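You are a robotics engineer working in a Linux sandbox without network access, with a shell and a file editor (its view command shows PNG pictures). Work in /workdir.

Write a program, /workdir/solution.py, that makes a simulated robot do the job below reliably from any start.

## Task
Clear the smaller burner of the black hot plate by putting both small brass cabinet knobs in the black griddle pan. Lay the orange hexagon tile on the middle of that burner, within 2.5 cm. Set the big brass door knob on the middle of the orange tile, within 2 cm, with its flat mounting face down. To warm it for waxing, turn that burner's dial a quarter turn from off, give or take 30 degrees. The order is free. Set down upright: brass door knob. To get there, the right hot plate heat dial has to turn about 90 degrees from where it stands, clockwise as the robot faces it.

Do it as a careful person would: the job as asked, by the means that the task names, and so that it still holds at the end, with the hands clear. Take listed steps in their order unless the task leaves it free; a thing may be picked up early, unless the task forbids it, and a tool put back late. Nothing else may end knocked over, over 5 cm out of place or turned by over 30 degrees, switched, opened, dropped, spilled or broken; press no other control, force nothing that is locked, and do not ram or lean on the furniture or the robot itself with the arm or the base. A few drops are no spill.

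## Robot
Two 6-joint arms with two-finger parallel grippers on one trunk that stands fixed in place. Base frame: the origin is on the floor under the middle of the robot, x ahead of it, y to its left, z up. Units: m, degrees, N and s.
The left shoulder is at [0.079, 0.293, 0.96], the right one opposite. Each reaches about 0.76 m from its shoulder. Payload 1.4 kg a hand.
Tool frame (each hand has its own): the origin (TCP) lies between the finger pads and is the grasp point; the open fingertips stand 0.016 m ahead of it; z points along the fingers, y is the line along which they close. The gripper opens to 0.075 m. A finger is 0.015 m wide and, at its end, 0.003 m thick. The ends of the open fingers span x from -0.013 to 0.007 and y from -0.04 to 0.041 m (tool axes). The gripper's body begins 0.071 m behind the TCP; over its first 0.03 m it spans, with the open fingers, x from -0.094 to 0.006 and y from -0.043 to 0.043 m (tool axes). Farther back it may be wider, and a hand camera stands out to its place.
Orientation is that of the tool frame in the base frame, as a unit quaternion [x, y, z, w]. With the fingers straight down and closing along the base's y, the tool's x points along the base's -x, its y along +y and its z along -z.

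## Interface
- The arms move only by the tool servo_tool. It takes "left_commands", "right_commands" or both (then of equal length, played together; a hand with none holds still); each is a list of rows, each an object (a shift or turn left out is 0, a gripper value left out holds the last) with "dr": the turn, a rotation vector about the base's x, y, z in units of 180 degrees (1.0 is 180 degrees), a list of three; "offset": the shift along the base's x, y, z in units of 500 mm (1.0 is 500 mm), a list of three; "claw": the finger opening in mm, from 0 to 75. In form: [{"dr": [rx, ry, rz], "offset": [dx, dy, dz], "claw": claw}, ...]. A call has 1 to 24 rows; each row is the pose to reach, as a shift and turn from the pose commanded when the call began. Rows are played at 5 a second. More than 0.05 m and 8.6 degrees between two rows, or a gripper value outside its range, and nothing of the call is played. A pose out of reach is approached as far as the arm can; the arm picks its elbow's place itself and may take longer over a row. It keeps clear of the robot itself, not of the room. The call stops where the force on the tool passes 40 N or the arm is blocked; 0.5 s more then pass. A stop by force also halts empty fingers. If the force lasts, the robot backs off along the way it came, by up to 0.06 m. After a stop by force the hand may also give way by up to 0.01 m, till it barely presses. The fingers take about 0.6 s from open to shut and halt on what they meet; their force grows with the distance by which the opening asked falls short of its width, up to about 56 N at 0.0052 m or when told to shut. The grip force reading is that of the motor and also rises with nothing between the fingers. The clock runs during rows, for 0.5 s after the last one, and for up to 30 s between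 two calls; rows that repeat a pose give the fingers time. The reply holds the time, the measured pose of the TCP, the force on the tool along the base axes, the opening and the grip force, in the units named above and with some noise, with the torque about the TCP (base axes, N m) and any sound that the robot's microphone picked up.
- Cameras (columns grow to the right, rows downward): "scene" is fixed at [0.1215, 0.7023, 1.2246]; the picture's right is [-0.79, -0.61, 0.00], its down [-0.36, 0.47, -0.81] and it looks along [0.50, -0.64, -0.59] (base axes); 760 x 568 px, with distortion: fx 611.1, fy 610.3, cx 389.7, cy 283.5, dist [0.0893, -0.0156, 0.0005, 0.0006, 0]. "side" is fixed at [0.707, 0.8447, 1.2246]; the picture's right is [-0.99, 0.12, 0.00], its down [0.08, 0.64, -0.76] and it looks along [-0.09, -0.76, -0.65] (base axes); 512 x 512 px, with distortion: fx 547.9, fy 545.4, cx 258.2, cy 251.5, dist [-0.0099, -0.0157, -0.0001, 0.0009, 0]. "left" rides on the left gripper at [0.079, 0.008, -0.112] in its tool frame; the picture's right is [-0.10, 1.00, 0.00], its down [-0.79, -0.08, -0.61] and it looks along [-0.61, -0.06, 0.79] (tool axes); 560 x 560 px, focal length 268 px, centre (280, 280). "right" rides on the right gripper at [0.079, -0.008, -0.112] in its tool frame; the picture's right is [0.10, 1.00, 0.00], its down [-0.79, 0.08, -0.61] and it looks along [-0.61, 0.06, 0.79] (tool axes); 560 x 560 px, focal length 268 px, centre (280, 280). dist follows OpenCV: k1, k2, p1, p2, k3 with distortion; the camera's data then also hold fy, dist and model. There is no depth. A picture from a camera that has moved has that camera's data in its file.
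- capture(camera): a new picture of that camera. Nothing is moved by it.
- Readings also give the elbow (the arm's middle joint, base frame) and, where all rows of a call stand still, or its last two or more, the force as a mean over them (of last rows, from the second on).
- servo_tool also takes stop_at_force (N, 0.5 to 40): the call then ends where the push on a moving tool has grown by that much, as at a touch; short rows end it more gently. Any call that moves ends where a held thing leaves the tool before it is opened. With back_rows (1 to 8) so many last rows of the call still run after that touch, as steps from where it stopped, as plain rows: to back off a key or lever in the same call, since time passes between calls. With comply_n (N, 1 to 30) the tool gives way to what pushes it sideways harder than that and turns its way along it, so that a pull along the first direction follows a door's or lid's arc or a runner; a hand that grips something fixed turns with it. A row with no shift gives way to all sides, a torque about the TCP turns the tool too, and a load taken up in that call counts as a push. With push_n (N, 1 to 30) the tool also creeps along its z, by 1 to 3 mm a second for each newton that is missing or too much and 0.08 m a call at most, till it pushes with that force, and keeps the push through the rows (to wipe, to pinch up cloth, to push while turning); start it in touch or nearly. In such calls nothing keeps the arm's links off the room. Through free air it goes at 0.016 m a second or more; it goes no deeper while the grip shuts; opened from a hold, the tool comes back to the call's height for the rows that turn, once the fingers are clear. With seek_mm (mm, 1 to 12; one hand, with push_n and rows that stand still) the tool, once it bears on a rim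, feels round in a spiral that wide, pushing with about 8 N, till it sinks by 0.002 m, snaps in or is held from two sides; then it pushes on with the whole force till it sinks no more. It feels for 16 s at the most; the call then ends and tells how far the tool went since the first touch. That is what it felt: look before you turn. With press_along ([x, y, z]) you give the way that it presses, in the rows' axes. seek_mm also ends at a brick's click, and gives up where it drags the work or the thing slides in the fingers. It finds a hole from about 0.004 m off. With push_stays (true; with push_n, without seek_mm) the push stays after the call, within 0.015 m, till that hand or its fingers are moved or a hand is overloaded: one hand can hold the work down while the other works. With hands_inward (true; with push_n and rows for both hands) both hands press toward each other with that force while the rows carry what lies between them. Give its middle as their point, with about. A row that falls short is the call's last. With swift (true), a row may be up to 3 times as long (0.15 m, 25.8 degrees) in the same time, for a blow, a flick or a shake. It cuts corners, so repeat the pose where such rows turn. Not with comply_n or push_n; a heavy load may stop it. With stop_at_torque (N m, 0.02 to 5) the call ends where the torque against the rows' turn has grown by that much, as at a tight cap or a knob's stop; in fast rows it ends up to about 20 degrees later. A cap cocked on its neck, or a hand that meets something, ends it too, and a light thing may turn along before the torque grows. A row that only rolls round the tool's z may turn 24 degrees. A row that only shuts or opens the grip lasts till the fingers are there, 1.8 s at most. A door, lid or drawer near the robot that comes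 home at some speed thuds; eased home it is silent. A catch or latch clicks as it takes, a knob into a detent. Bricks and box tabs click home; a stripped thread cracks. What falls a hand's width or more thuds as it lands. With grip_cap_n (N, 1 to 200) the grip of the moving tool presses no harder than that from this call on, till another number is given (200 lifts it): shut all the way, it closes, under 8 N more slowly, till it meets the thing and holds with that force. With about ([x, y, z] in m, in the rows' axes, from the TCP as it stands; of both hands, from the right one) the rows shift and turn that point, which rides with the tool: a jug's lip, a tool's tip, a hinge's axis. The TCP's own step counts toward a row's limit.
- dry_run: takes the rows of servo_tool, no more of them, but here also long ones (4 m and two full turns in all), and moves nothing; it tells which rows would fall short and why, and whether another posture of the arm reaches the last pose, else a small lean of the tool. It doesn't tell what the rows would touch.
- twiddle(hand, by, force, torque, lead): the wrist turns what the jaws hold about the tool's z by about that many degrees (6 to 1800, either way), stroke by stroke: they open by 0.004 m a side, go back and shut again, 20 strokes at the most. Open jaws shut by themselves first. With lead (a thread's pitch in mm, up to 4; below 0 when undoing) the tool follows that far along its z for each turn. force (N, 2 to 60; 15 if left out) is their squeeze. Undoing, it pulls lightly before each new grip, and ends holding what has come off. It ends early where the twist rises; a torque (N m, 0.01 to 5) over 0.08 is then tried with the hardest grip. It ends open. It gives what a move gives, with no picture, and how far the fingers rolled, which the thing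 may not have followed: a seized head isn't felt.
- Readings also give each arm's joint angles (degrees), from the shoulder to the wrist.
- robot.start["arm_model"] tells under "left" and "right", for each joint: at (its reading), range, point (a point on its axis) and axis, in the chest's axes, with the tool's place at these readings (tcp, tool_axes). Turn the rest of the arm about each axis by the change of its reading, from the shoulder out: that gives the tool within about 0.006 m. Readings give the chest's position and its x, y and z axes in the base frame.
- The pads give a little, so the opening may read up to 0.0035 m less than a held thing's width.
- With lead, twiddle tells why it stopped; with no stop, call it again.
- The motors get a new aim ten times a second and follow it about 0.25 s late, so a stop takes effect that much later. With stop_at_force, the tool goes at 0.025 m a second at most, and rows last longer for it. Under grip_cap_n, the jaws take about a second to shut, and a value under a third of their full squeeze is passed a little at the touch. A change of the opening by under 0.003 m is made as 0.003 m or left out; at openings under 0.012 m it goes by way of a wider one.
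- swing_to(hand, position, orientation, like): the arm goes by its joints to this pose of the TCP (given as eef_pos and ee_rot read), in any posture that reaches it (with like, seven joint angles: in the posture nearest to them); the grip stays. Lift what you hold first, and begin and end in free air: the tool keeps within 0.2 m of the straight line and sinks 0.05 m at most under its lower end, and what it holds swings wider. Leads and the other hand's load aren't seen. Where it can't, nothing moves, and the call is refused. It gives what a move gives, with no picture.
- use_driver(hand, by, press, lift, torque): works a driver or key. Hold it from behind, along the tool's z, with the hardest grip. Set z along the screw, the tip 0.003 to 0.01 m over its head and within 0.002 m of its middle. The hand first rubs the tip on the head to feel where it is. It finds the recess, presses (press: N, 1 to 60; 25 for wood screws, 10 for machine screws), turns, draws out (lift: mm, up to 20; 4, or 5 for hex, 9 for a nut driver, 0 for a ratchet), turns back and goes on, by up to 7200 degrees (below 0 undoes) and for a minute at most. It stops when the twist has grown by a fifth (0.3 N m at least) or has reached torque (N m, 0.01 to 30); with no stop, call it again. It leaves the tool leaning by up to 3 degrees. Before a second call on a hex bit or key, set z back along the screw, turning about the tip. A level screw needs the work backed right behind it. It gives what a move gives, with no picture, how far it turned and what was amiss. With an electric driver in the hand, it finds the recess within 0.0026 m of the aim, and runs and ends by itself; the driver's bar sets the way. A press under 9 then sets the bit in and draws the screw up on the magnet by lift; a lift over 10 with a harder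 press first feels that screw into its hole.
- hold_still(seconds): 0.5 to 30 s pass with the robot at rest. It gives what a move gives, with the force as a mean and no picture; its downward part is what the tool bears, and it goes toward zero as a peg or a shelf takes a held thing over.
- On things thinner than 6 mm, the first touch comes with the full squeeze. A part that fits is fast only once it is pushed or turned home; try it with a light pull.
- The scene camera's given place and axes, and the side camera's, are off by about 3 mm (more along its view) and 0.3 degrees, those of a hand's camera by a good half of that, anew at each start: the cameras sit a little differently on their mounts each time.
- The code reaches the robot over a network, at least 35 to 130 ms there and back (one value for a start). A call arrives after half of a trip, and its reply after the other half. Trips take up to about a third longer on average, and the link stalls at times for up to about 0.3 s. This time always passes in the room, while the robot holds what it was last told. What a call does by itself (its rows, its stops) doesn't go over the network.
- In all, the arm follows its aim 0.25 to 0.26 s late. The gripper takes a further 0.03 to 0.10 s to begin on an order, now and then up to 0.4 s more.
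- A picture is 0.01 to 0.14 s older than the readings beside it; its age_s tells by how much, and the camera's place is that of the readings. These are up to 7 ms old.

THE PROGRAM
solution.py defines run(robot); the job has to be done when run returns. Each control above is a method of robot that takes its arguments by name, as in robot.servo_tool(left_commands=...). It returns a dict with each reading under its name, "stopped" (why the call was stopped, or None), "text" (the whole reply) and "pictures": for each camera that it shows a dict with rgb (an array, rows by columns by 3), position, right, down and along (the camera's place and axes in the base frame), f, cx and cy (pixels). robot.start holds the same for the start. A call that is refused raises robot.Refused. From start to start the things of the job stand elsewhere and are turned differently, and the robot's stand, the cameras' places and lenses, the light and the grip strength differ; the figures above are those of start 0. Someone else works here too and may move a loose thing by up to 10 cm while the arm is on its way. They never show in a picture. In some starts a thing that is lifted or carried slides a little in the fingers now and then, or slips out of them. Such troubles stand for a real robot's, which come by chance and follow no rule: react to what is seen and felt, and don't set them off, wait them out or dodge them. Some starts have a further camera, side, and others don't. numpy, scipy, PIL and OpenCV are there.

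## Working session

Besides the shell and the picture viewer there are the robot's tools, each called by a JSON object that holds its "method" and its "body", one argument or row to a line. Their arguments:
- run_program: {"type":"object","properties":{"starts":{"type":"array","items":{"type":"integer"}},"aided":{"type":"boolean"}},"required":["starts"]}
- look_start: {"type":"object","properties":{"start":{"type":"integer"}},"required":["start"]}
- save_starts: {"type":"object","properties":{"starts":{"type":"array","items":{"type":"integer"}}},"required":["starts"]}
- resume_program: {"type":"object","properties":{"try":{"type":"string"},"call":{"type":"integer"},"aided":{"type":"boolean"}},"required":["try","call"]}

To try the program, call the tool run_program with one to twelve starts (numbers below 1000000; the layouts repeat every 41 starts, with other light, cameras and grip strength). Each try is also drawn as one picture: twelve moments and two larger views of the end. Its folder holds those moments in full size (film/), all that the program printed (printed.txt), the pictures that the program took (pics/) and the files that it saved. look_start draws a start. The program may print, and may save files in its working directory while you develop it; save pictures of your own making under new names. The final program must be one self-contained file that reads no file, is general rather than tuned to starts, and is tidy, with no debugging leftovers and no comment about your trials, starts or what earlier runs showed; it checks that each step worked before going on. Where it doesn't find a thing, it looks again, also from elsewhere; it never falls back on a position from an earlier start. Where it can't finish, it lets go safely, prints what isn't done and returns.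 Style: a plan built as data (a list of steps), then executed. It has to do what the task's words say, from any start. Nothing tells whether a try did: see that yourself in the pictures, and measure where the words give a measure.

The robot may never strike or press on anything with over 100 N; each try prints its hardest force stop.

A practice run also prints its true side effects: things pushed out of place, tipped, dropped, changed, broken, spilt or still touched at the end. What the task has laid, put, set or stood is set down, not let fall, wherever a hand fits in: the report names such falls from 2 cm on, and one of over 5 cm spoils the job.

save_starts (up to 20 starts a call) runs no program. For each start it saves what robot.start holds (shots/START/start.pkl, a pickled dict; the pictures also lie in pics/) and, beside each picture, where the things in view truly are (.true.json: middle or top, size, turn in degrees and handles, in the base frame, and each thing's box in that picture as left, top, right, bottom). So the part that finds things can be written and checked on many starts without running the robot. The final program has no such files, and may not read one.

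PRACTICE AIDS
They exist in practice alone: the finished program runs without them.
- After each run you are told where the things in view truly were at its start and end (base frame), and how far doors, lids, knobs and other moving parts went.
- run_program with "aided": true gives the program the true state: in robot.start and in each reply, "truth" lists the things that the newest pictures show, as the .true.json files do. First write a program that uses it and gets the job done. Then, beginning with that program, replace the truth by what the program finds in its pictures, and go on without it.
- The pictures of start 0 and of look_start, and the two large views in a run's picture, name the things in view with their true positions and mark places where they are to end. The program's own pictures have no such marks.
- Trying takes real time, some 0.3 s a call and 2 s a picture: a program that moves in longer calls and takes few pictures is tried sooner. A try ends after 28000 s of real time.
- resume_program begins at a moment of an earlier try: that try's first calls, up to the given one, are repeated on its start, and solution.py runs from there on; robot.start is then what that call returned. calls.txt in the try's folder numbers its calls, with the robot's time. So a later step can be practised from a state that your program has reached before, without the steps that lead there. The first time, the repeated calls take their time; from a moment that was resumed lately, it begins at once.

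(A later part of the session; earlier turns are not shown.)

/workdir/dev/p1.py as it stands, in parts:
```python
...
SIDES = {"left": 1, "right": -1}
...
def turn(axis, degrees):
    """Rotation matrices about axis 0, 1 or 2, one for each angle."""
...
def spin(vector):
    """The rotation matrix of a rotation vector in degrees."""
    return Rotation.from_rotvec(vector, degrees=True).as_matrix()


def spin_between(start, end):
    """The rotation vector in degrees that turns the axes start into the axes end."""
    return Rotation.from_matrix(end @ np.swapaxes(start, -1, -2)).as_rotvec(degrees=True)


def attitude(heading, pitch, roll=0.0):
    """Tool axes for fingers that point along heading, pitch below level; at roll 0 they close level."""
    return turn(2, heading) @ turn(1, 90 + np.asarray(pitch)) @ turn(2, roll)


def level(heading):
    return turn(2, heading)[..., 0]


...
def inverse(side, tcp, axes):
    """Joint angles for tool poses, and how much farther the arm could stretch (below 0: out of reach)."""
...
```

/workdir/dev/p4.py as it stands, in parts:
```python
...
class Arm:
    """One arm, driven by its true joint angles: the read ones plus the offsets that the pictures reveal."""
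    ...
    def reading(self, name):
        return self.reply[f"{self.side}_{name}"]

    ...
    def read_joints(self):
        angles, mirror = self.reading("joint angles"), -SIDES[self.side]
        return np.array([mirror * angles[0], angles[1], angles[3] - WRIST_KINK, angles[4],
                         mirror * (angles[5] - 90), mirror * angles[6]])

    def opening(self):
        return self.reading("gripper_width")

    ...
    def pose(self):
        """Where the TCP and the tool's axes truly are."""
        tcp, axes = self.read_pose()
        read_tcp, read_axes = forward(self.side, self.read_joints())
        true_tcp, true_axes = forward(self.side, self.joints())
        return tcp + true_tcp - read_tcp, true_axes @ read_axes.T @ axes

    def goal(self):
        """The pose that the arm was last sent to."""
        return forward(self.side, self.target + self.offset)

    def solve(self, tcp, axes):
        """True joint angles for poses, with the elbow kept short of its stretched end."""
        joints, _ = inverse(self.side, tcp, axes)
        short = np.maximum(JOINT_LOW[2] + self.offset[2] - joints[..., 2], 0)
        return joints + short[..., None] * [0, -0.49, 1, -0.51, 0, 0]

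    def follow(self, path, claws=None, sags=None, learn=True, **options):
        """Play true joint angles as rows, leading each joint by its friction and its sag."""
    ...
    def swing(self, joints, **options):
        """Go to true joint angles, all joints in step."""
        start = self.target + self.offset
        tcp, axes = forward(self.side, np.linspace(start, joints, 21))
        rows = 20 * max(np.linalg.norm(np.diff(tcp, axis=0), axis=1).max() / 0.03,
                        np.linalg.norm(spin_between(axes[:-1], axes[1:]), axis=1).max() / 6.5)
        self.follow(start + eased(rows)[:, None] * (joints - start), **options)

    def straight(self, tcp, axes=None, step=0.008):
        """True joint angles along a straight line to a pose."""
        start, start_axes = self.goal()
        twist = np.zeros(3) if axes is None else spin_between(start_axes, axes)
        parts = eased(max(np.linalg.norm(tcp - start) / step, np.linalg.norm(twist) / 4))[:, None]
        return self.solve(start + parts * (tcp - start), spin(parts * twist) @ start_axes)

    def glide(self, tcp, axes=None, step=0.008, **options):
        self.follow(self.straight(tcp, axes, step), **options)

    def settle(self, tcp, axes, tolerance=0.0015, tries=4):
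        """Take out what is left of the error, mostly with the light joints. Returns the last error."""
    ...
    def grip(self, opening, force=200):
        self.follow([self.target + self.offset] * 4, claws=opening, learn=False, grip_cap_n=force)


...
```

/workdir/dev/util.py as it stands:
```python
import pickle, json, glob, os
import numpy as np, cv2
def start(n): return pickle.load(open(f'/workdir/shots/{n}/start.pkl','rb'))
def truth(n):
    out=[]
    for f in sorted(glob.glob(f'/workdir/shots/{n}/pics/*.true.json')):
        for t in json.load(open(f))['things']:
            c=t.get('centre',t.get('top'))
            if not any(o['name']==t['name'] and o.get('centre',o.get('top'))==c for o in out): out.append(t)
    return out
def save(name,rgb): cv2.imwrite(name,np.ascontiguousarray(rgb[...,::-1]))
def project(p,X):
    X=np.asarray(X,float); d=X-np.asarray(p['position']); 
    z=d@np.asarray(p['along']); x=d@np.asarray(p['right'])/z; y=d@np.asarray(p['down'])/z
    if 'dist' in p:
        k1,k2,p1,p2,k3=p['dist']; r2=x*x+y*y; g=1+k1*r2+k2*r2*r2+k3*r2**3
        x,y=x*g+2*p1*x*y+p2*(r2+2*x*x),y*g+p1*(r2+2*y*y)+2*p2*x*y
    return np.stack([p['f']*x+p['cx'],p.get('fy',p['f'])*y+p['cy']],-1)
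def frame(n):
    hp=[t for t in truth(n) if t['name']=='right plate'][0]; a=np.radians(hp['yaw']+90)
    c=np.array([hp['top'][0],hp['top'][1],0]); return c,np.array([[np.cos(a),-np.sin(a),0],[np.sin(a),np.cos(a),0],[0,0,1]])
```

View /workdir/dev/c1.png

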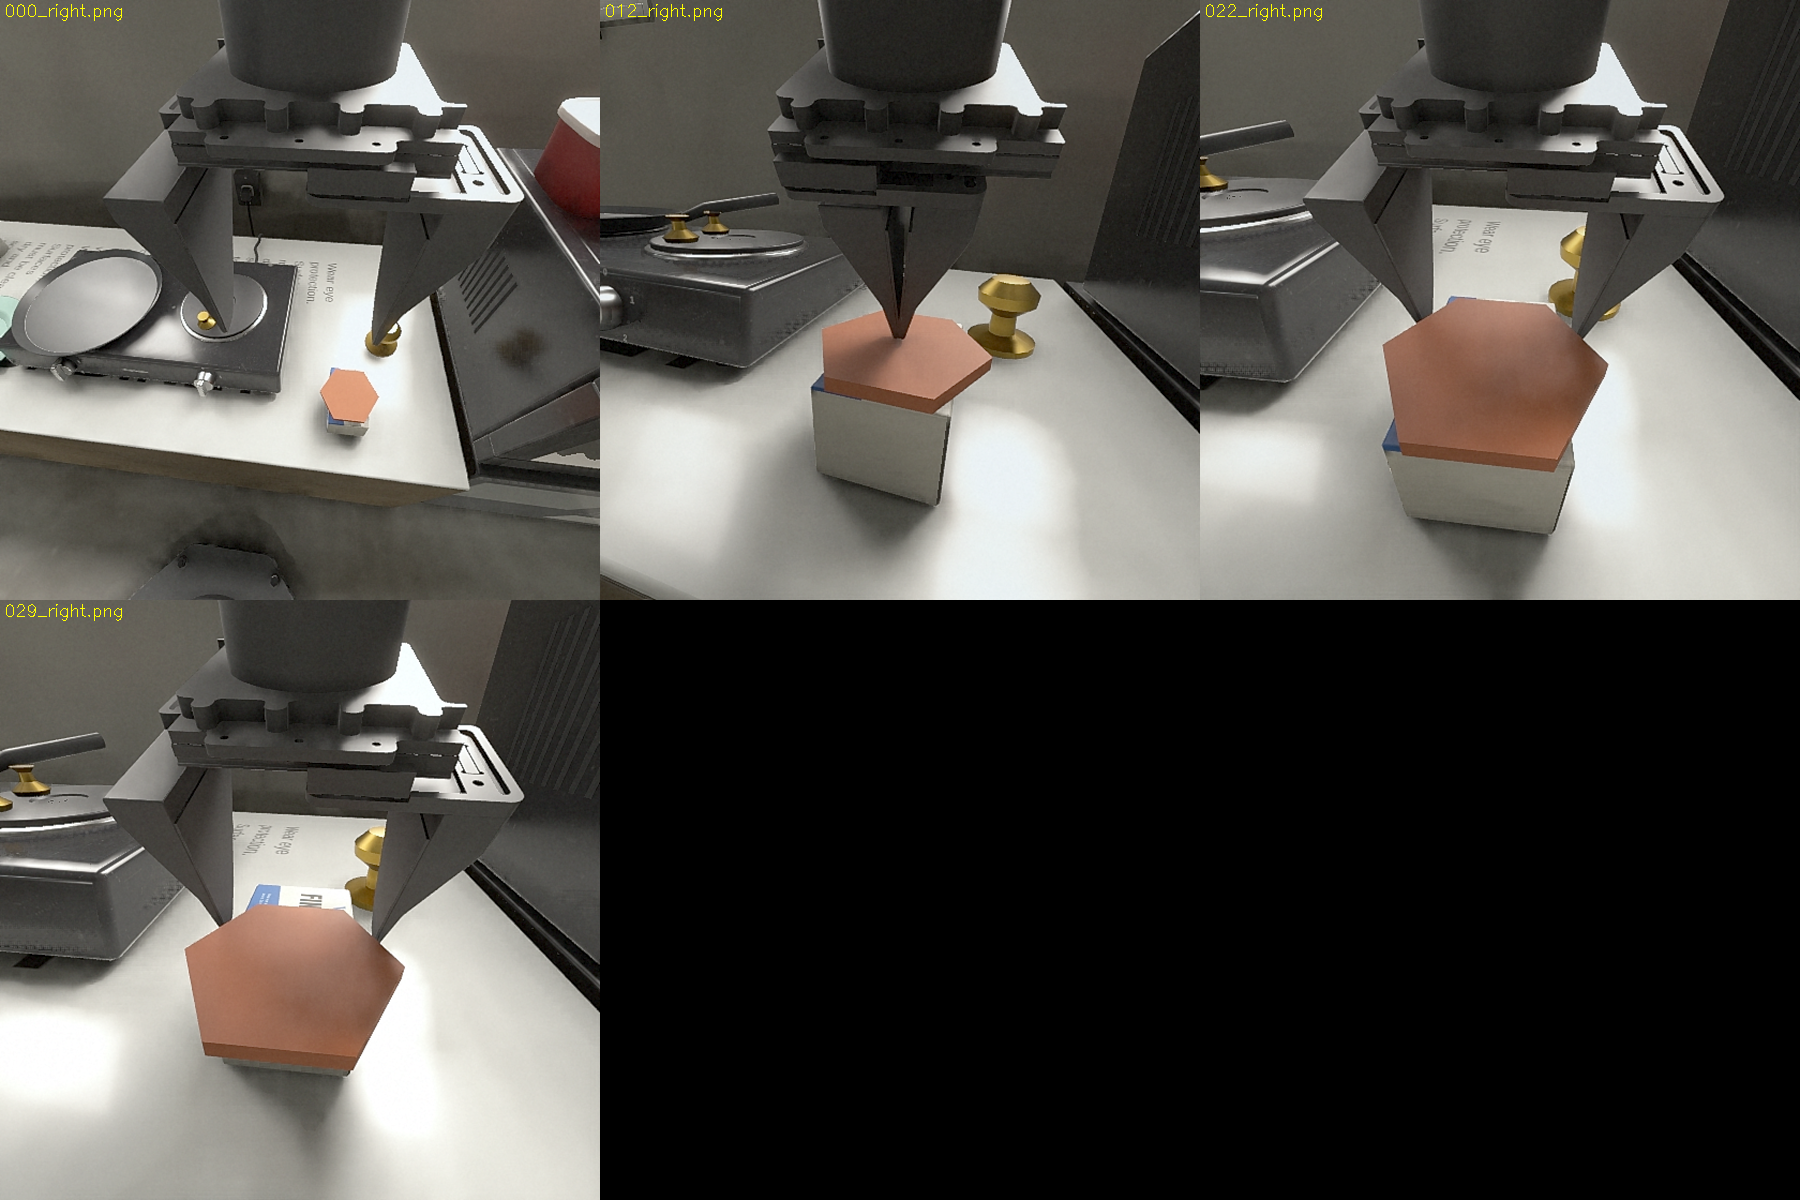

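```bash
cd /workdir/dev; cat > eh.py <<'E'
np.set_printoptions(precision=4,suppress=True,linewidth=200)
TN='hexagon floor tile'; BN='finish nail box'; DN='brass door knob'; KN='cabinet knob'; RD='right hot plate heat dial'
def setup(robot):
    global look
    A={s:Arm(robot,s) for s in SIDES}; L,Rr=A['left'],A['right']
    Rr.offset=np.array([0.1,-0.25,0.55,-0.23,0.07,-1.21]); L.offset=np.array([.64,1.1,-1.99,2.72,-.05,4.56])
    def look(*names,cam='scene'):
        T=robot.capture(camera=cam)['truth']; o=[t for t in T if t['name'] in names]
        print('    truth',[(t['name'][:9],t['centre'],t.get('yaw'),t.get('tilt',t.get('now'))) for t in o]); return o
    return L,Rr,np.array([.59,.015,0])
def go(a,p,R,tag='',**k):
    a.glide(p,R,**k); e0=p-a.pose()[0]; e=a.settle(p,R)
    print(tag,(e0*1e3).round(1),(e*1e3).round(1),'rot',spin_between(R,a.pose()[1]).round(1),'sag',a.sag.round(1),'w',a.opening())
def st(a,tag): print(tag,'err',((a.pose()[0]-a.goal()[0])*1e3).round(1),'lag',(a.target-a.read_joints()).round(1),'F',a.reading('contact_force'),'w',a.opening(),a.reading('grip_force'))
PARK=np.array([20,5,115,45,0,0.])
E
cat > e6.py <<'E'
def run(robot):
    L,a,c=setup(robot); L.swing(PARK)
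    for pitch,corner,dx in ((80,(.006,0,.008),.017),(55,(-.010,0,.012),-.017),(80,(-.008,0,.015),-.017)):
        t=look(TN)[0]; C=np.array(t['centre']); C[2]=.4935; az=(t['yaw']+30)%60-30; R=attitude(az,pitch); f=level(az)
        p=C+f*dx-R@np.array(corner); back=.007*f*np.sign(dx); print('==',pitch,inverse('right',p,R))
        a.swing(a.solve(p+.04*Z+back,R),claws=.075); go(a,p+back+.02*Z,R,'a',step=.005); go(a,p+back,R,'b',step=.004); go(a,p,R,'c',step=.003); robot.capture(camera='right')
        for w in (.071,.067,.063):
            a.grip(w,20); st(a,'grip'); look(TN)
            if a.reading('grip_force')>12: break
        if a.reading('grip_force')>12:
            a.grip(0,40); st(a,'hard'); look(TN)
            a.glide(p+.015*Z,step=.003); st(a,'up'); look(TN); robot.capture(camera='right'); a.reply=robot.hold_still(seconds=15); st(a,'held'); look(TN)
            go(a,p,R,'down',step=.003)
        a.grip(.075); a.sag*=0; go(a,p+back,R,'back',step=.003); a.glide(p+back+.04*Z)
    look(TN)
E
cat p1.py p3.py p4.py eh.py e6.py > ../solution.py
```

```text
(no output)
```

{"method": "run_program", "body": {
  "starts": [10],
  "aided": true
}}

```text
start 10: the program crashed; ended at 50 s after 43 calls; force stops 1, the hardest at 40 N; side effects: none; picture: runs/010_start10/film.png
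truly, at the start (base frame, m): cabinet knob middle [0.54, 0.03, 0.527], turned 180.0 degrees; griddle pan middle [0.636, 0.217, 0.537], turned -30.0 degrees; cabinet knob middle [0.6, 0.05, 0.527], turned 180.0 degrees; hexagon floor tile middle [0.45, -0.22, 0.493], turned 180.0 degrees; right plate top [0.59, 0.015, 0.515], turned -90.0 degrees; brass door knob middle [0.579, -0.286, 0.472], turned 13.0 degrees; right hot plate heat dial middle [0.449, 0.015, 0.479], turned to 210.0 degrees (shut 210.0, open 0.0); soda cup middle [0.48, -0.475, 0.815], turned 180.0 degrees; finish nail box middle [0.45, -0.22, 0.465], turned 180.0 degrees; left hot plate heat dial middle [0.449, 0.265, 0.479], turned to 210.0 degrees (shut 210.0, open 0.0); hot plate middle [0.585, 0.14, 0.477], turned -90.0 degrees
truly, at the end (base frame, m): cabinet knob middle [0.54, 0.03, 0.527], turned 180.0 degrees; griddle pan middle [0.636, 0.217, 0.537], turned -30.0 degrees; cabinet knob middle [0.6, 0.05, 0.527], turned 180.0 degrees; hexagon floor tile middle [0.47, -0.221, 0.493], turned 177.0 degrees; right plate top [0.59, 0.015, 0.515], turned -90.0 degrees; brass door knob middle [0.579, -0.286, 0.472], turned 13.0 degrees; right hot plate heat dial middle [0.449, 0.015, 0.479], turned to 210.0 degrees (shut 210.0, open 0.0); finish nail box middle [0.451, -0.22, 0.465], turned -180.0 degrees; soda cup middle [0.48, -0.475, 0.815], turned 180.0 degrees; hot plate middle [0.585, 0.14, 0.477], turned -90.0 degrees; microwave door middle [0.398, -0.614, 0.591], turned to 0.0 degrees (shut 0.0, open 100.0); left hot plate heat dial middle [0.449, 0.265, 0.479], turned to 210.0 degrees (shut 210.0, open 0.0)
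truly, parts that move: right hot plate heat dial turns from 210 (shut) to 0 (open) degrees: 210 at the start, 210 to 210 on the way, 210 at the end; left hot plate heat dial turns from 210 (shut) to 0 (open) degrees: 210 at the start, 210 to 210 on the way, 210 at the end; microwave door turns from 0 (shut) to 100 (open) degrees: 0 at the start, 0 to 0 on the way, 0 at the end
3  0.   0.2] w 0.0749
b [-0.2  0.5  0. ] [-0.2  0.5  0. ] rot [-0.2 -0.4 -0.2] sag [ 0.1 -0.   0.2 -0.1 -0.1  0.2] w 0.0749
c [-1.7  0.2  0.8] [ 0.  -0.2  0.2] rot [-0.1 -0.3 -0.1] sag [ 0.1 -0.   0.   0.4 -0.2  0.2] w 0.0749
grip err [-1.3 -0.1 -0.2] lag [-0.1  0.2 -0.8  0.7 -0.  -0. ] F [1.9, 0.0, -3.1] w 0.0718 0.1
    truth [('hexagon f', [0.442, -0.221, 0.493], -180.0, 0)]
grip err [-2.8 -0.1  0.6] lag [-0.1  0.2 -0.5 -0.3 -0.1 -0.1] F [-0.7, -0.8, -0.9] w 0.0661 0.2
    truth [('hexagon f', [0.439, -0.221, 0.493], 179.0, 0)]
grip err [-2.9  0.3  0.7] lag [-0.1  0.2 -0.4 -0.4  0.1 -0.1] F [-2.0, -0.3, 0.2] w 0.0631 0.1
    truth [('hexagon f', [0.438, -0.222, 0.493], 180.0, 0)]
back [-0.3  0.   0.1] [-0.3  0.   0.1] rot [-0.2 -0.2 -0.3] sag [ 0.   0.  -0.1  0.1 -0.   0. ] w 0.0749
    truth [('hexagon f', [0.438, -0.222, 0.493], 180.0, 0)]
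== 55 (array([ 15.2256,  87.6136,  98.8044, -54.2221,   8.6636,  12.5686]), np.float64(0.18016586569852416))
a [-2.1 -0.7  1.4] [1.  0.8 0.7] rot [-0.1 -0.5  0.2] sag [-0.1 -0.2 -0.   0.1 -0.1 -0.3] w 0.0749
b [ -3.6   0.3 -10.4] [-18.   -1.9  -9.9] rot [-0.3 -1.9 -0.2] sag [-0.2  1.9 -0.5  4.7 -2.3  0.9] w 0.0749
c [-11.9  -1.5  -9. ] [-11.9  -1.6  -7.3] rot [-0.5 -0.7 -0.2] sag [-0.4  3.8 -0.5  8.2 -4.1  1.7] w 0.0749
grip err [11.7  1.1  6.2] lag [ 0.   0.5  0.1  1.6 -0.6  0.3] F [-6.8, -1.9, 30.5] w 0.0726 11.1
    truth [('hexagon f', [0.46, -0.22, 0.492], 179.0, 0)]
grip err [12.   0.7  6.2] lag [ 0.1  0.5  0.1  1.6 -0.5  0.1] F [-7.8, -1.0, 31.6] w 0.0688 11.3
    truth [('hexagon f', [0.461, -0.22, 0.492], 178.0, 0)]
Traceback (most recent call last):
  File "solution.py", line 301, in run
    a.grip(w,20); st(a,'grip'); look(TN)
    ~~~~~~^^^^^^
  File "solution.py", line 271, in grip
    self.follow([self.target + self.offset] * 4, claws=opening, learn=False, grip_cap_n=force)
    ~~~~~~~~~~~^^^^^^^^^^^^^^^^^^^^^^^^^^^^^^^^^^^^^^^^^^^^^^^^^^^^^^^^^^^^^^^^^^^^^^^^^^^^^^^
  File "solution.py", line 227, in follow
    raise Trouble(f"the {self.side} arm was stopped: {self.reply['stopped']}")
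<run_path>.Trouble: the right arm was stopped: stopped in row 4 (right hand): the force on the tool passed its limit at 40 N (the readings are from after the stop); the commanded pose is now the measured one
```

```bash
cd /workdir/dev; ls ../runs/010_start10/pics | grep png | tr '\n' ' '; cat > zoom.py <<'E'
import sys,glob,json
from util import *
# zoom.py run x y z radius cols size patterns...
run=sys.argv[1]; P=np.array([float(v) for v in sys.argv[2:5]]); rad=float(sys.argv[5]); cols=int(sys.argv[6]); S=int(sys.argv[7]); o=[]
for k in sys.argv[8:]:
  for f in sorted(glob.glob(f'/workdir/runs/{run}*/pics/{k}*.png')):
    import os
    j=f[:-4]+'.json'; p=json.load(open(j)); im=cv2.imread(f)
    u=project(p,P); r=rad*p['f']/((P-p['position'])@p['along']); Zm=S/(2*r); M=np.array([[Zm,0,-(u[0]-r)*Zm],[0,Zm,-(u[1]-r)*Zm]])
    im=cv2.warpAffine((255*(im/255.)**.65).astype(np.uint8),M,(S,S),flags=cv2.INTER_CUBIC)
    if 'dist' not in p: im=im[::-1,::-1].copy()
    cv2.putText(im,f.split('/')[-3][4:]+' '+os.path.basename(f)[:-4],(4,16),0,.55,(0,255,255),1); o.append(im)
while len(o)%cols: o.append(o[0]*0)
cv2.imwrite('c1.png',np.vstack([np.hstack(o[i:i+cols]) for i in range(0,len(o),cols)]))
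E
python3 zoom.py 010 .45 -.22 .5 .075 4 450 '0[1-4]*scene' '0[1-4]*right'
```

```text
000_left.png 000_right.png 000_scene.png 000_side.png 002_scene.png 013_right.png 015_scene.png 017_scene.png 019_scene.png 023_scene.png 043_right.png 045_scene.png 047_scene.png 
```

View /workdir/dev/c1.png

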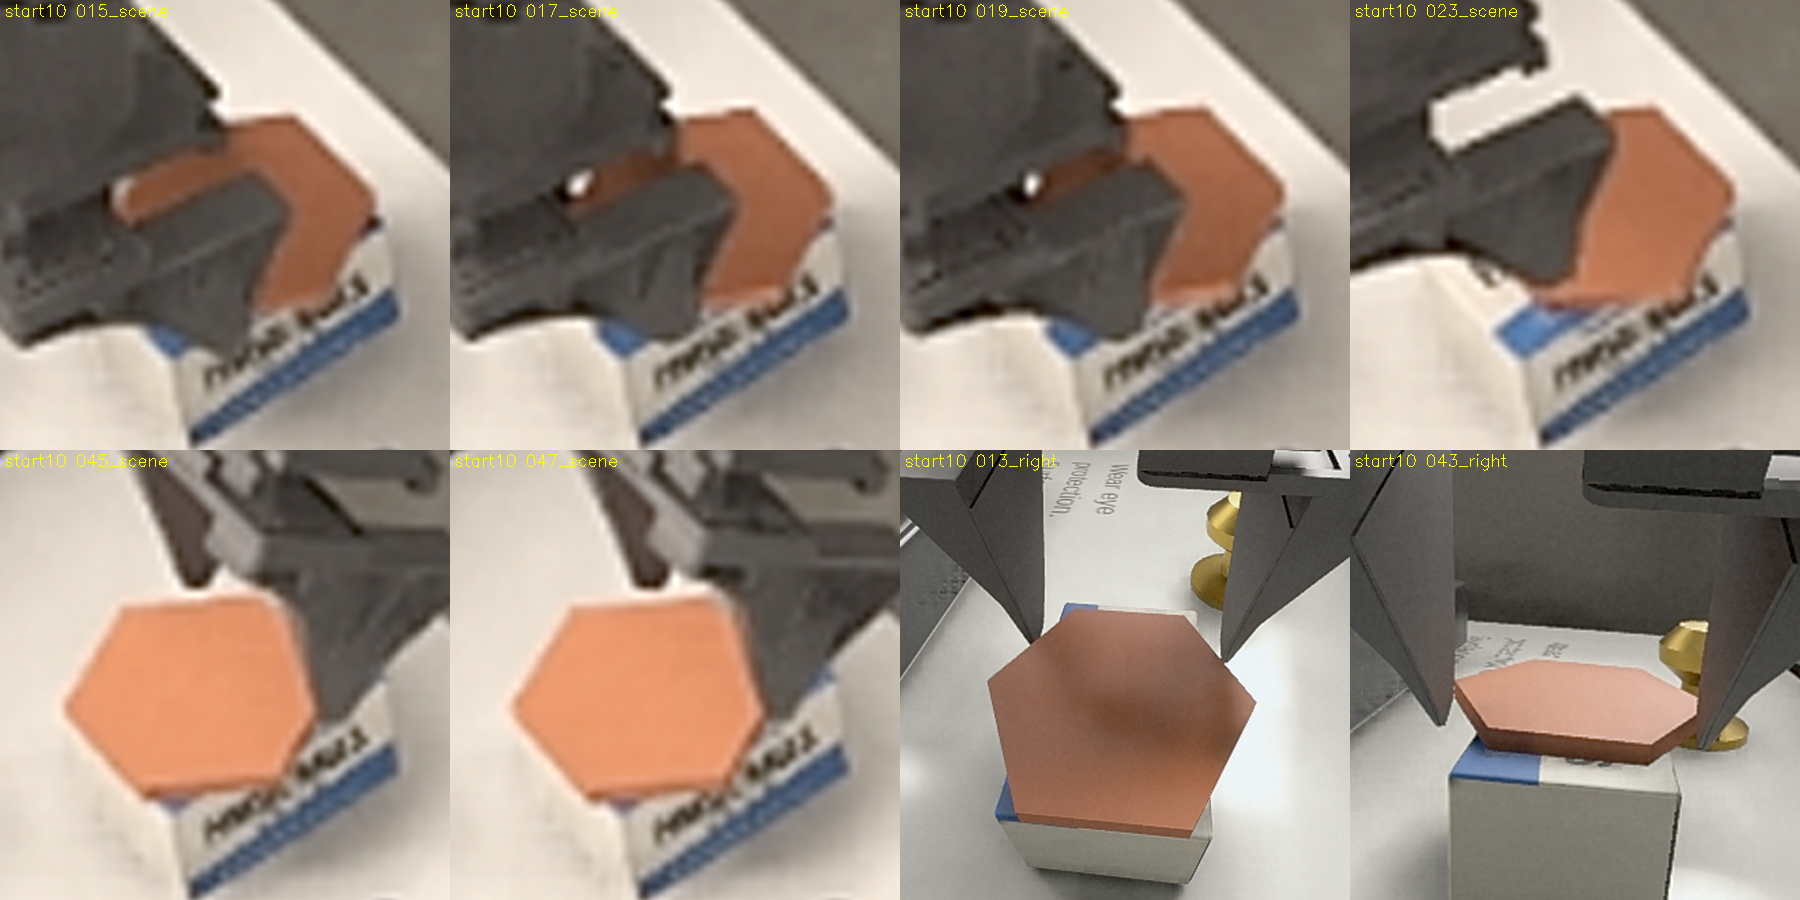

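```bash
cd /workdir/dev; cat > e6.py <<'E'
def run(robot):
    L,a,c=setup(robot); L.swing(PARK)
    for pitch,dx in ((75,.018),(42,-.018)):
        t=look(TN)[0]; C=np.array(t['centre']); C[2]=.49; az=(t['yaw'])%60-30; az+=60*(az<0); R=attitude(az,pitch); f=level(az)
        edge=-.005/np.tan(np.radians(pitch)) if dx>0 else .005*np.tan(np.radians(90-pitch))**-1
        p=C+f*(dx-edge)+.001*Z-R@np.array([.006,0,.016]); back=.008*f*np.sign(dx); print('==',pitch,az,inverse('right',p,R))
        a.swing(a.solve(p+.04*Z+back,R),claws=.075); go(a,p+back+.02*Z,R,'a',step=.005); go(a,p+back,R,'b',step=.004); look(TN); go(a,p,R,'c',step=.003); look(TN)
        for w in (.071,.067,.063):
            a.grip(w,20); st(a,'grip'); look(TN)
            if a.reading('grip_force')>12: break
        if a.reading('grip_force')>12:
            a.grip(0,40); st(a,'hard'); look(TN)
            a.glide(p+.015*Z,step=.003); st(a,'up'); look(TN); robot.capture(camera='right'); a.reply=robot.hold_still(seconds=15); st(a,'held'); look(TN)
            go(a,p,R,'down',step=.003)
        a.grip(.075); a.sag*=0; go(a,p+back,R,'back',step=.003); a.glide(p+back+.04*Z)
    look(TN)
E
cat p1.py p3.py p4.py eh.py e6.py > ../solution.py
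```

```text
(no output)
```

{"method": "run_program", "body": {
  "starts": [10],
  "aided": true
}}

```text
start 10: the program crashed; ended at 21 s after 17 calls; force stops 0; side effects: none; picture: runs/011_start10/film.png
truly, at the start (base frame, m): cabinet knob middle [0.54, 0.03, 0.527], turned 180.0 degrees; griddle pan middle [0.636, 0.217, 0.537], turned -30.0 degrees; cabinet knob middle [0.6, 0.05, 0.527], turned 180.0 degrees; hexagon floor tile middle [0.45, -0.22, 0.493], turned 180.0 degrees; right plate top [0.59, 0.015, 0.515], turned -90.0 degrees; brass door knob middle [0.579, -0.286, 0.472], turned 13.0 degrees; right hot plate heat dial middle [0.449, 0.015, 0.479], turned to 210.0 degrees (shut 210.0, open 0.0); soda cup middle [0.48, -0.475, 0.815], turned 180.0 degrees; finish nail box middle [0.45, -0.22, 0.465], turned 180.0 degrees; left hot plate heat dial middle [0.449, 0.265, 0.479], turned to 210.0 degrees (shut 210.0, open 0.0); hot plate middle [0.585, 0.14, 0.477], turned -90.0 degrees
truly, at the end (base frame, m): cabinet knob middle [0.54, 0.03, 0.527], turned 180.0 degrees; griddle pan middle [0.636, 0.217, 0.537], turned -30.0 degrees; cabinet knob middle [0.6, 0.05, 0.527], turned 180.0 degrees; hexagon floor tile middle [0.433, -0.23, 0.493], turned -180.0 degrees; right plate top [0.59, 0.015, 0.515], turned -90.0 degrees; brass door knob middle [0.579, -0.286, 0.472], turned 13.0 degrees; right hot plate heat dial middle [0.449, 0.015, 0.479], turned to 210.0 degrees (shut 210.0, open 0.0); finish nail box middle [0.45, -0.22, 0.465], turned -180.0 degrees; hot plate middle [0.585, 0.14, 0.477], turned -90.0 degrees; soda cup middle [0.48, -0.475, 0.815], turned 180.0 degrees; microwave door middle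 [0.398, -0.614, 0.591], turned to 0.0 degrees (shut 0.0, open 100.0); left hot plate heat dial middle [0.449, 0.265, 0.479], turned to 210.0 degrees (shut 210.0, open 0.0); takeout box middle [0.65, -0.51, 0.77], turned -90.0 degrees
truly, parts that move: right hot plate heat dial turns from 210 (shut) to 0 (open) degrees: 210 at the start, 210 to 210 on the way, 210 at the end; left hot plate heat dial turns from 210 (shut) to 0 (open) degrees: 210 at the start, 210 to 210 on the way, 210 at the end; microwave door turns from 0 (shut) to 100 (open) degrees: 0 at the start, 0 to 0 on the way, 0 at the end
    truth [('hexagon f', [0.45, -0.22, 0.493], 180.0, 0)]
== 75 30.0 (array([ 12.4784,  86.568 ,  66.1168,  -0.7781,  -4.4691, -16.9594]), np.float64(0.08351707076281789))
a [ 0.1  1.  -1.3] [0.7 0.4 1.2] rot [ 0.1 -0.2  0. ] sag [-0.   0.  -0.  -0.1 -0.1 -0.1] w 0.0749
b [0.2 0.7 0.7] [0.2 0.7 0.7] rot [ 0.2 -0.1 -0.1] sag [-0.   0.  -0.2 -0.1 -0.1 -0.1] w 0.0749
    truth [('hexagon f', [0.45, -0.22, 0.493], 180.0, 0)]
c [-2.6 -1.  -0.1] [-0.9 -0.9  0.3] rot [ 0.2 -0.3  0.1] sag [-0.   0.  -0.1  0.3 -0.  -0. ] w 0.0749
    truth [('hexagon f', [0.45, -0.22, 0.493], 180.0, 0)]
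grip err [1.3 0.7 0.2] lag [-0.   0.1 -0.1  0.4  0.1  0. ] F [0.1, 1.0, -1.6] w 0.0718 0.0
    truth [('hexagon f', [0.45, -0.22, 0.493], 180.0, 0)]
grip err [0.6 0.2 0.3] lag [ 0.1  0.1 -0.1  0.2  0.1  0.1] F [-1.6, -0.1, -1.4] w 0.0669 5.8
    truth [('hexagon f', [0.45, -0.22, 0.494], -180.0, 0)]
grip err [-0.4 -0.1  0.3] lag [-0.   0.1  0.  -0.2  0.1  0.1] F [1.8, 0.1, 0.5] w 0.0665 17.1
    truth [('hexagon f', [0.449, -0.221, 0.494], -180.0, 0)]
Traceback (most recent call last):
  File "solution.py", line 305, in run
    a.grip(0,40); st(a,'hard'); look(TN)
    ~~~~~~^^^^^^
  File "solution.py", line 271, in grip
    self.follow([self.target + self.offset] * 4, claws=opening, learn=False, grip_cap_n=force)
    ~~~~~~~~~~~^^^^^^^^^^^^^^^^^^^^^^^^^^^^^^^^^^^^^^^^^^^^^^^^^^^^^^^^^^^^^^^^^^^^^^^^^^^^^^^
  File "solution.py", line 227, in follow
    raise Trouble(f"the {self.side} arm was stopped: {self.reply['stopped']}")
<run_path>.Trouble: the right arm was stopped: stopped in row 1 (right hand): the held thing left the tool; the commanded pose is now the measured one
```

```bash
cd /workdir; cat $(ls -d runs/* | tail -1)/printed.txt | head -30
```

```text
    truth [('hexagon f', [0.45, -0.22, 0.493], 180.0, 0)]
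== 75 30.0 (array([ 12.4784,  86.568 ,  66.1168,  -0.7781,  -4.4691, -16.9594]), np.float64(0.08351707076281789))
a [ 0.1  1.  -1.3] [0.7 0.4 1.2] rot [ 0.1 -0.2  0. ] sag [-0.   0.  -0.  -0.1 -0.1 -0.1] w 0.0749
b [0.2 0.7 0.7] [0.2 0.7 0.7] rot [ 0.2 -0.1 -0.1] sag [-0.   0.  -0.2 -0.1 -0.1 -0.1] w 0.0749
    truth [('hexagon f', [0.45, -0.22, 0.493], 180.0, 0)]
c [-2.6 -1.  -0.1] [-0.9 -0.9  0.3] rot [ 0.2 -0.3  0.1] sag [-0.   0.  -0.1  0.3 -0.  -0. ] w 0.0749
    truth [('hexagon f', [0.45, -0.22, 0.493], 180.0, 0)]
grip err [1.3 0.7 0.2] lag [-0.   0.1 -0.1  0.4  0.1  0. ] F [0.1, 1.0, -1.6] w 0.0718 0.0
    truth [('hexagon f', [0.45, -0.22, 0.493], 180.0, 0)]
grip err [0.6 0.2 0.3] lag [ 0.1  0.1 -0.1  0.2  0.1  0.1] F [-1.6, -0.1, -1.4] w 0.0669 5.8
    truth [('hexagon f', [0.45, -0.22, 0.494], -180.0, 0)]
grip err [-0.4 -0.1  0.3] lag [-0.   0.1  0.  -0.2  0.1  0.1] F [1.8, 0.1, 0.5] w 0.0665 17.1
    truth [('hexagon f', [0.449, -0.221, 0.494], -180.0, 0)]
Traceback (most recent call last):
  File "solution.py", line 305, in run
    a.grip(0,40); st(a,'hard'); look(TN)
    ~~~~~~^^^^^^
  File "solution.py", line 271, in grip
    self.follow([self.target + self.offset] * 4, claws=opening, learn=False, grip_cap_n=force)
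    ~~~~~~~~~~~^^^^^^^^^^^^^^^^^^^^^^^^^^^^^^^^^^^^^^^^^^^^^^^^^^^^^^^^^^^^^^^^^^^^^^^^^^^^^^^
  File "solution.py", line 227, in follow
    raise Trouble(f"the {self.side} arm was stopped: {self.reply['stopped']}")
<run_path>.Trouble: the right arm was stopped: stopped in row 1 (right hand): the held thing left the tool; the commanded pose is now the measured one
```

```bash
cd /workdir/dev; cat > e7.py <<'E'
def run(robot):
    L,a,c=setup(robot); a.swing(PARK*[-1,1,1,1,1,1])
    for k,K in enumerate((c+[-.05,.015,.515],c+[.01,.035,.515])):
        hold=np.array([-.003,0,.010]); R=attitude(-28,48); p=K+.0235*Z-R@hold
        L.swing(L.solve(p-.04*R[:,2]+.02*Z,R),claws=.045); go(L,p-.04*R[:,2],R,'pre'); robot.capture(camera='left'); go(L,p,R,'at',step=.004); robot.capture(camera='left')
        L.grip(0,25); st(L,'grip'); L.glide(p+.05*Z); st(L,'up'); look(KN)
        R=attitude(-8,48); p=c+[-.04,.22+.05*k,.52+.0235]-R@hold
        L.swing(L.solve(p+.04*Z,R)); go(L,p+.002*Z,R,'down',step=.004); look(KN); L.grip(.04); L.glide(p-.04*R[:,2]+.01*Z); look(KN)
        L.glide(L.goal()[0]+.04*Z)
    L.swing(PARK)
    C=c+[-.14,-.235,.4935]; R=attitude(0,70); p=C+[.034+.007,0,.004]
    a.swing(a.solve(p+.1*Z,R),claws=.070); go(a,p+.03*Z,R,'over'); go(a,p,R,'hook',step=.004); robot.capture(camera='right'); sag=a.sag.copy()
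    for k in (1,2,3): go(a,p-X*.036*k/3,R,'pull',step=.002); look(TN,BN)
    a.sag=sag; go(a,p-.02*X,R,'free',step=.003); look(TN); a.glide(p-.02*X+.04*Z); C=np.array(look(TN)[0]['centre']); C[2]=.4935
    pit=42; f=level(-5); R=attitude(-5,pit,90); up=R[:,1]*np.sign(R[2,1]); E=C-.042*f-.0035*Z; w=.055
    p=E+R[:,2]*.004+up*(w/2-.005)
    print(inverse('right',p,R))
    a.swing(a.solve(p-.04*R[:,2]+.04*Z,R),claws=w); go(a,p-.03*R[:,2],R,'before'); go(a,p,R,'in',step=.004); look(TN); robot.capture(camera='right')
    F=E+.084*f; n=10; ps=[]; ws=[]
    for k in range(1,n+1):
        th=pit*k/n; e=F+.084*(-f*np.cos(np.radians(th))+Z*np.sin(np.radians(th))); rest=np.radians(pit-th)
        g=.007/np.cos(rest)+.023*np.tan(rest)+.008; ws.append(g); ps.append(e+R[:,2]*.004+up*g/2)
    a.follow(a.solve(np.array(ps[:5]),R),claws=ws[:5],grip_cap_n=200); st(a,'half'); look(TN); robot.capture(camera='right')
    a.follow(a.solve(np.array(ps[5:]),R),claws=ws[5:],grip_cap_n=200); st(a,'scooped'); look(TN); robot.capture(camera='right')
    a.glide(a.goal()[0]-up*.004,claws=0,grip_cap_n=200); a.grip(0); st(a,'shut'); look(TN)
    a.glide(a.goal()[0]+.06*Z); st(a,'lifted'); t=look(TN)[0]; P,Rt=a.pose(); print('in hand',Rt.T@(t['centre']-P)); robot.capture(camera='right')
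    G=c+.515*Z; R=attitude(30,35,90); pit=35; f=level(30); up=R[:,1]*np.sign(R[2,1])
    F=G+.042*f; held=F-R[:,2]*(.084-.004)+up*.0035
    a.swing(a.solve(held+.05*Z,R)); go(a,held+.004*Z,R,'down',step=.005); look(TN); robot.capture(camera='side')
    ps=[]; ws=[]; low=np.degrees(np.arcsin((.02*np.sin(np.radians(pit))+.004)/.084))
    for k in range(0,n+1):
        th=pit+(low-pit)*k/n; e=F+.084*(-f*np.cos(np.radians(th))+Z*np.sin(np.radians(th))); rest=np.radians(pit-th)
        g=.007/np.cos(rest)+.023*np.tan(rest)+.012; ws.append(g); ps.append(e+R[:,2]*.004+up*g/2)
    a.follow(a.solve(np.array(ps),R),claws=ws); st(a,'lowered'); look(TN); robot.capture(camera='right')
    a.glide(a.goal()[0]-.032*f+.002*Z,step=.003); st(a,'out'); look(TN); print('goal',G)
    a.glide(a.goal()[0]-.02*f+.06*Z); C=np.array(look(TN)[0]['centre'])
    K=np.array([.579,-.286,.44]); hold=np.array([-.005,0,.003]); R=attitude(2,52); p=K+.046*Z-R@hold
    a.swing(a.solve(p-.05*R[:,2]+.06*Z,R),claws=.075); go(a,p-.05*R[:,2],R,'pre'); robot.capture(camera='right'); go(a,p,R,'at',step=.004); robot.capture(camera='right'); sag=a.sag.copy()
    a.grip(0); st(a,'grip'); a.glide(p+.04*Z,step=.004); st(a,'up'); look(DN); go(a,p+.08*Z,R,'up'); go(a,p+.13*Z,R,'up'); look(DN); robot.capture(camera='right')
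    R=attitude(31,50); p=np.r_[C[:2],.522+.046]-R@hold; print(inverse('right',p,R))
    a.swing(a.solve(p+.04*Z,R)); go(a,p+.004*Z,R,'down',step=.004); look(DN)
    path=a.straight(p,step=.0007); a.follow(path,sags=np.linspace(a.sag,sag,len(path)),learn=False); st(a,'set'); look(DN)
    a.grip(.075); st(a,'open'); a.glide(p-.06*R[:,2]+.01*Z); look(DN,TN)
    a.glide(a.goal()[0]+[-.05,0,.05])
    Ax=X*.977-Z*.21; D=c+[-.138,0,.4785]
    def at(th,back=0):
        R=spin(th*Ax)@attitude(0,12)@turn(1,28); return D-R@[-.001,0,.011]-back*Ax,R
    p,R=at(-30,.04); print(inverse('right',p,R),inverse('right',*at(55)))
    a.swing(a.solve(p+.04*Z,R),claws=.05); go(a,p,R,'pre'); robot.capture(camera='right'); go(a,*at(-30),'at',step=.003); robot.capture(camera='right'); look(RD)
    a.grip(0,30); st(a,'grip'); look(RD); robot.capture(camera='right')
    for t0 in (-30,0,30):
        a.follow([a.solve(*at(t)) for t in np.linspace(t0,t0+30,11)[1:]],learn=False); st(a,'turned'); look(RD); robot.capture(camera='right')
    a.grip(.05); look(RD); a.glide(*at(60,.04)); robot.capture(camera='right'); go(a,*at(0,.04)); robot.capture(camera='right'); look(RD)
E
cat p1.py p3.py p4.py eh.py e7.py > ../solution.py
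```

```text
(no output)
```

{"method": "run_program", "body": {
  "starts": [10],
  "aided": true
}}

```text
start 10: the program crashed; ended at 126 s after 91 calls; force stops 1, the hardest at 40 N; side effects: hotplate is still touched; picture: runs/012_start10/film.png
truly, at the start (base frame, m): cabinet knob middle [0.54, 0.03, 0.527], turned 180.0 degrees; griddle pan middle [0.636, 0.217, 0.537], turned -30.0 degrees; cabinet knob middle [0.6, 0.05, 0.527], turned 180.0 degrees; hexagon floor tile middle [0.45, -0.22, 0.493], turned 180.0 degrees; right plate top [0.59, 0.015, 0.515], turned -90.0 degrees; brass door knob middle [0.579, -0.286, 0.472], turned 13.0 degrees; right hot plate heat dial middle [0.449, 0.015, 0.479], turned to 210.0 degrees (shut 210.0, open 0.0); soda cup middle [0.48, -0.475, 0.815], turned 180.0 degrees; finish nail box middle [0.45, -0.22, 0.465], turned 180.0 degrees; left hot plate heat dial middle [0.449, 0.265, 0.479], turned to 210.0 degrees (shut 210.0, open 0.0); hot plate middle [0.585, 0.14, 0.477], turned -90.0 degrees
truly, at the end (base frame, m): cabinet knob middle [0.606, 0.01, 0.527], turned 175.0 degrees; griddle pan middle [0.636, 0.217, 0.537], turned -30.0 degrees; cabinet knob middle [0.548, 0.278, 0.532], turned -161.0 degrees; hexagon floor tile middle [0.404, -0.192, 0.472], turned 136.0 degrees; right plate top [0.59, 0.015, 0.515], turned -90.0 degrees; brass door knob middle [0.579, -0.286, 0.472], turned 13.0 degrees; right hot plate heat dial middle [0.449, 0.015, 0.479], turned to 210.0 degrees (shut 210.0, open 0.0); hot plate middle [0.585, 0.14, 0.477], turned -90.0 degrees; finish nail box middle [0.468, -0.218, 0.465], turned 178.0 degrees; hot plate cord middle [0.914, 0.039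, 0.367]
truly, parts that move: right hot plate heat dial turns from 210 (shut) to 0 (open) degrees: 210 at the start, 210 to 210 on the way, 210 at the end; left hot plate heat dial turns from 210 (shut) to 0 (open) degrees: 210 at the start, 210 to 210 on the way, 210 at the end; microwave door turns from 0 (shut) to 100 (open) degrees: 0 at the start, 0 to 0 on the way, 0 at the end
 [0.438, -0.221, 0.493], -179.0, 0), ('finish na', [0.45, -0.22, 0.465], 180.0, 0)]
pull [-1.1 -0.5 -1.4] [-0.3 -0.3 -0.8] rot [ 0.1 -0.3 -0.2] sag [-0.1  0.1 -0.2  1.3 -0.3 -0.1] w 0.0699
    truth [('hexagon f', [0.427, -0.22, 0.493], -180.0, 0), ('finish na', [0.45, -0.22, 0.465], 180.0, 0)]
free [ 1.   0.4 -0.8] [ 1.   0.4 -0.8] rot [-0.   0.  -0.2] sag [-0.2 -0.1  0.1 -0.1 -0.  -0.1] w 0.0699
    truth [('hexagon f', [0.426, -0.22, 0.493], -180.0, 0)]
    truth [('hexagon f', [0.426, -0.22, 0.493], -180.0, 0)]
(array([ 12.8361, 104.528 , 100.987 , -85.8686,  13.1571, 102.1503]), np.float64(0.18768515597292418))
before [  3.2  -3.8 -29.2] [ -8.6  -1.7 -14.6] rot [-2.8  9.4  0.8] sag [-0.7  9.7 -5.9 -7.5  0.6  8.9] w 0.0551
in [11.6  1.2 -9.3] [-5.3 -1.6 -8.4] rot [ 1.  -1.8  0.3] sag [ -0.7  10.  -10.4  -1.4   1.5   8.8] w 0.0547
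    truth [('hexagon f', [0.401, -0.19, 0.471], 138.0, 48)]
half err [ 4.8 -1.2 -6.8] lag [ 0.   0.2  1.7 -2.9 -0.7  0.6] F [-0.8, -0.6, -3.7] w 0.0239 0.1
    truth [('hexagon f', [0.404, -0.192, 0.472], 136.0, 50)]
scooped err [ 5.2 -0.7 -7.6] lag [ 0.1  0.1  2.1 -3.4 -0.4  0.2] F [-2.1, -0.2, -5.4] w 0.0148 0.0
    truth [('hexagon f', [0.404, -0.192, 0.472], 136.0, 50)]
shut err [-1.5  0.1 -4.8] lag [-0.1 -0.3  0.6 -1.2 -0.1 -0. ] F [0.7, 0.8, -0.4] w 0.0 45.1
    truth [('hexagon f', [0.404, -0.192, 0.472], 136.0, 50)]
lifted err [13.2  2.7 -0.2] lag [-0.   1.4  2.2 -3.6 -0.1 -0. ] F [-1.4, -0.9, -4.6] w 0.0 45.8
    truth [('hexagon f', [0.404, -0.192, 0.472], 136.0, 50)]
in hand [ 0.0223 -0.1144  0.073 ]
down [6.1 3.7 9.4] [-0.7 -0.2 -1.2] rot [ 0.7 -1.4  0.1] sag [-0.8  8.9 -6.1 -6.  -0.2 10.5] w 0.0
    truth [('hexagon f', [0.404, -0.192, 0.472], 136.0, 50)]
Traceback (most recent call last):
  File "solution.py", line 327, in run
    a.follow(a.solve(np.array(ps),R),claws=ws); st(a,'lowered'); look(TN); robot.capture(camera='right')
    ~~~~~~~~^^^^^^^^^^^^^^^^^^^^^^^^^^^^^^^^^^
  File "solution.py", line 227, in follow
    raise Trouble(f"the {self.side} arm was stopped: {self.reply['stopped']}")
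<run_path>.Trouble: the right arm was stopped: stopped in row 11 (right hand): the force on the tool passed its limit at 40 N (the readings are from after the stop); the commanded pose is now the measured one
```

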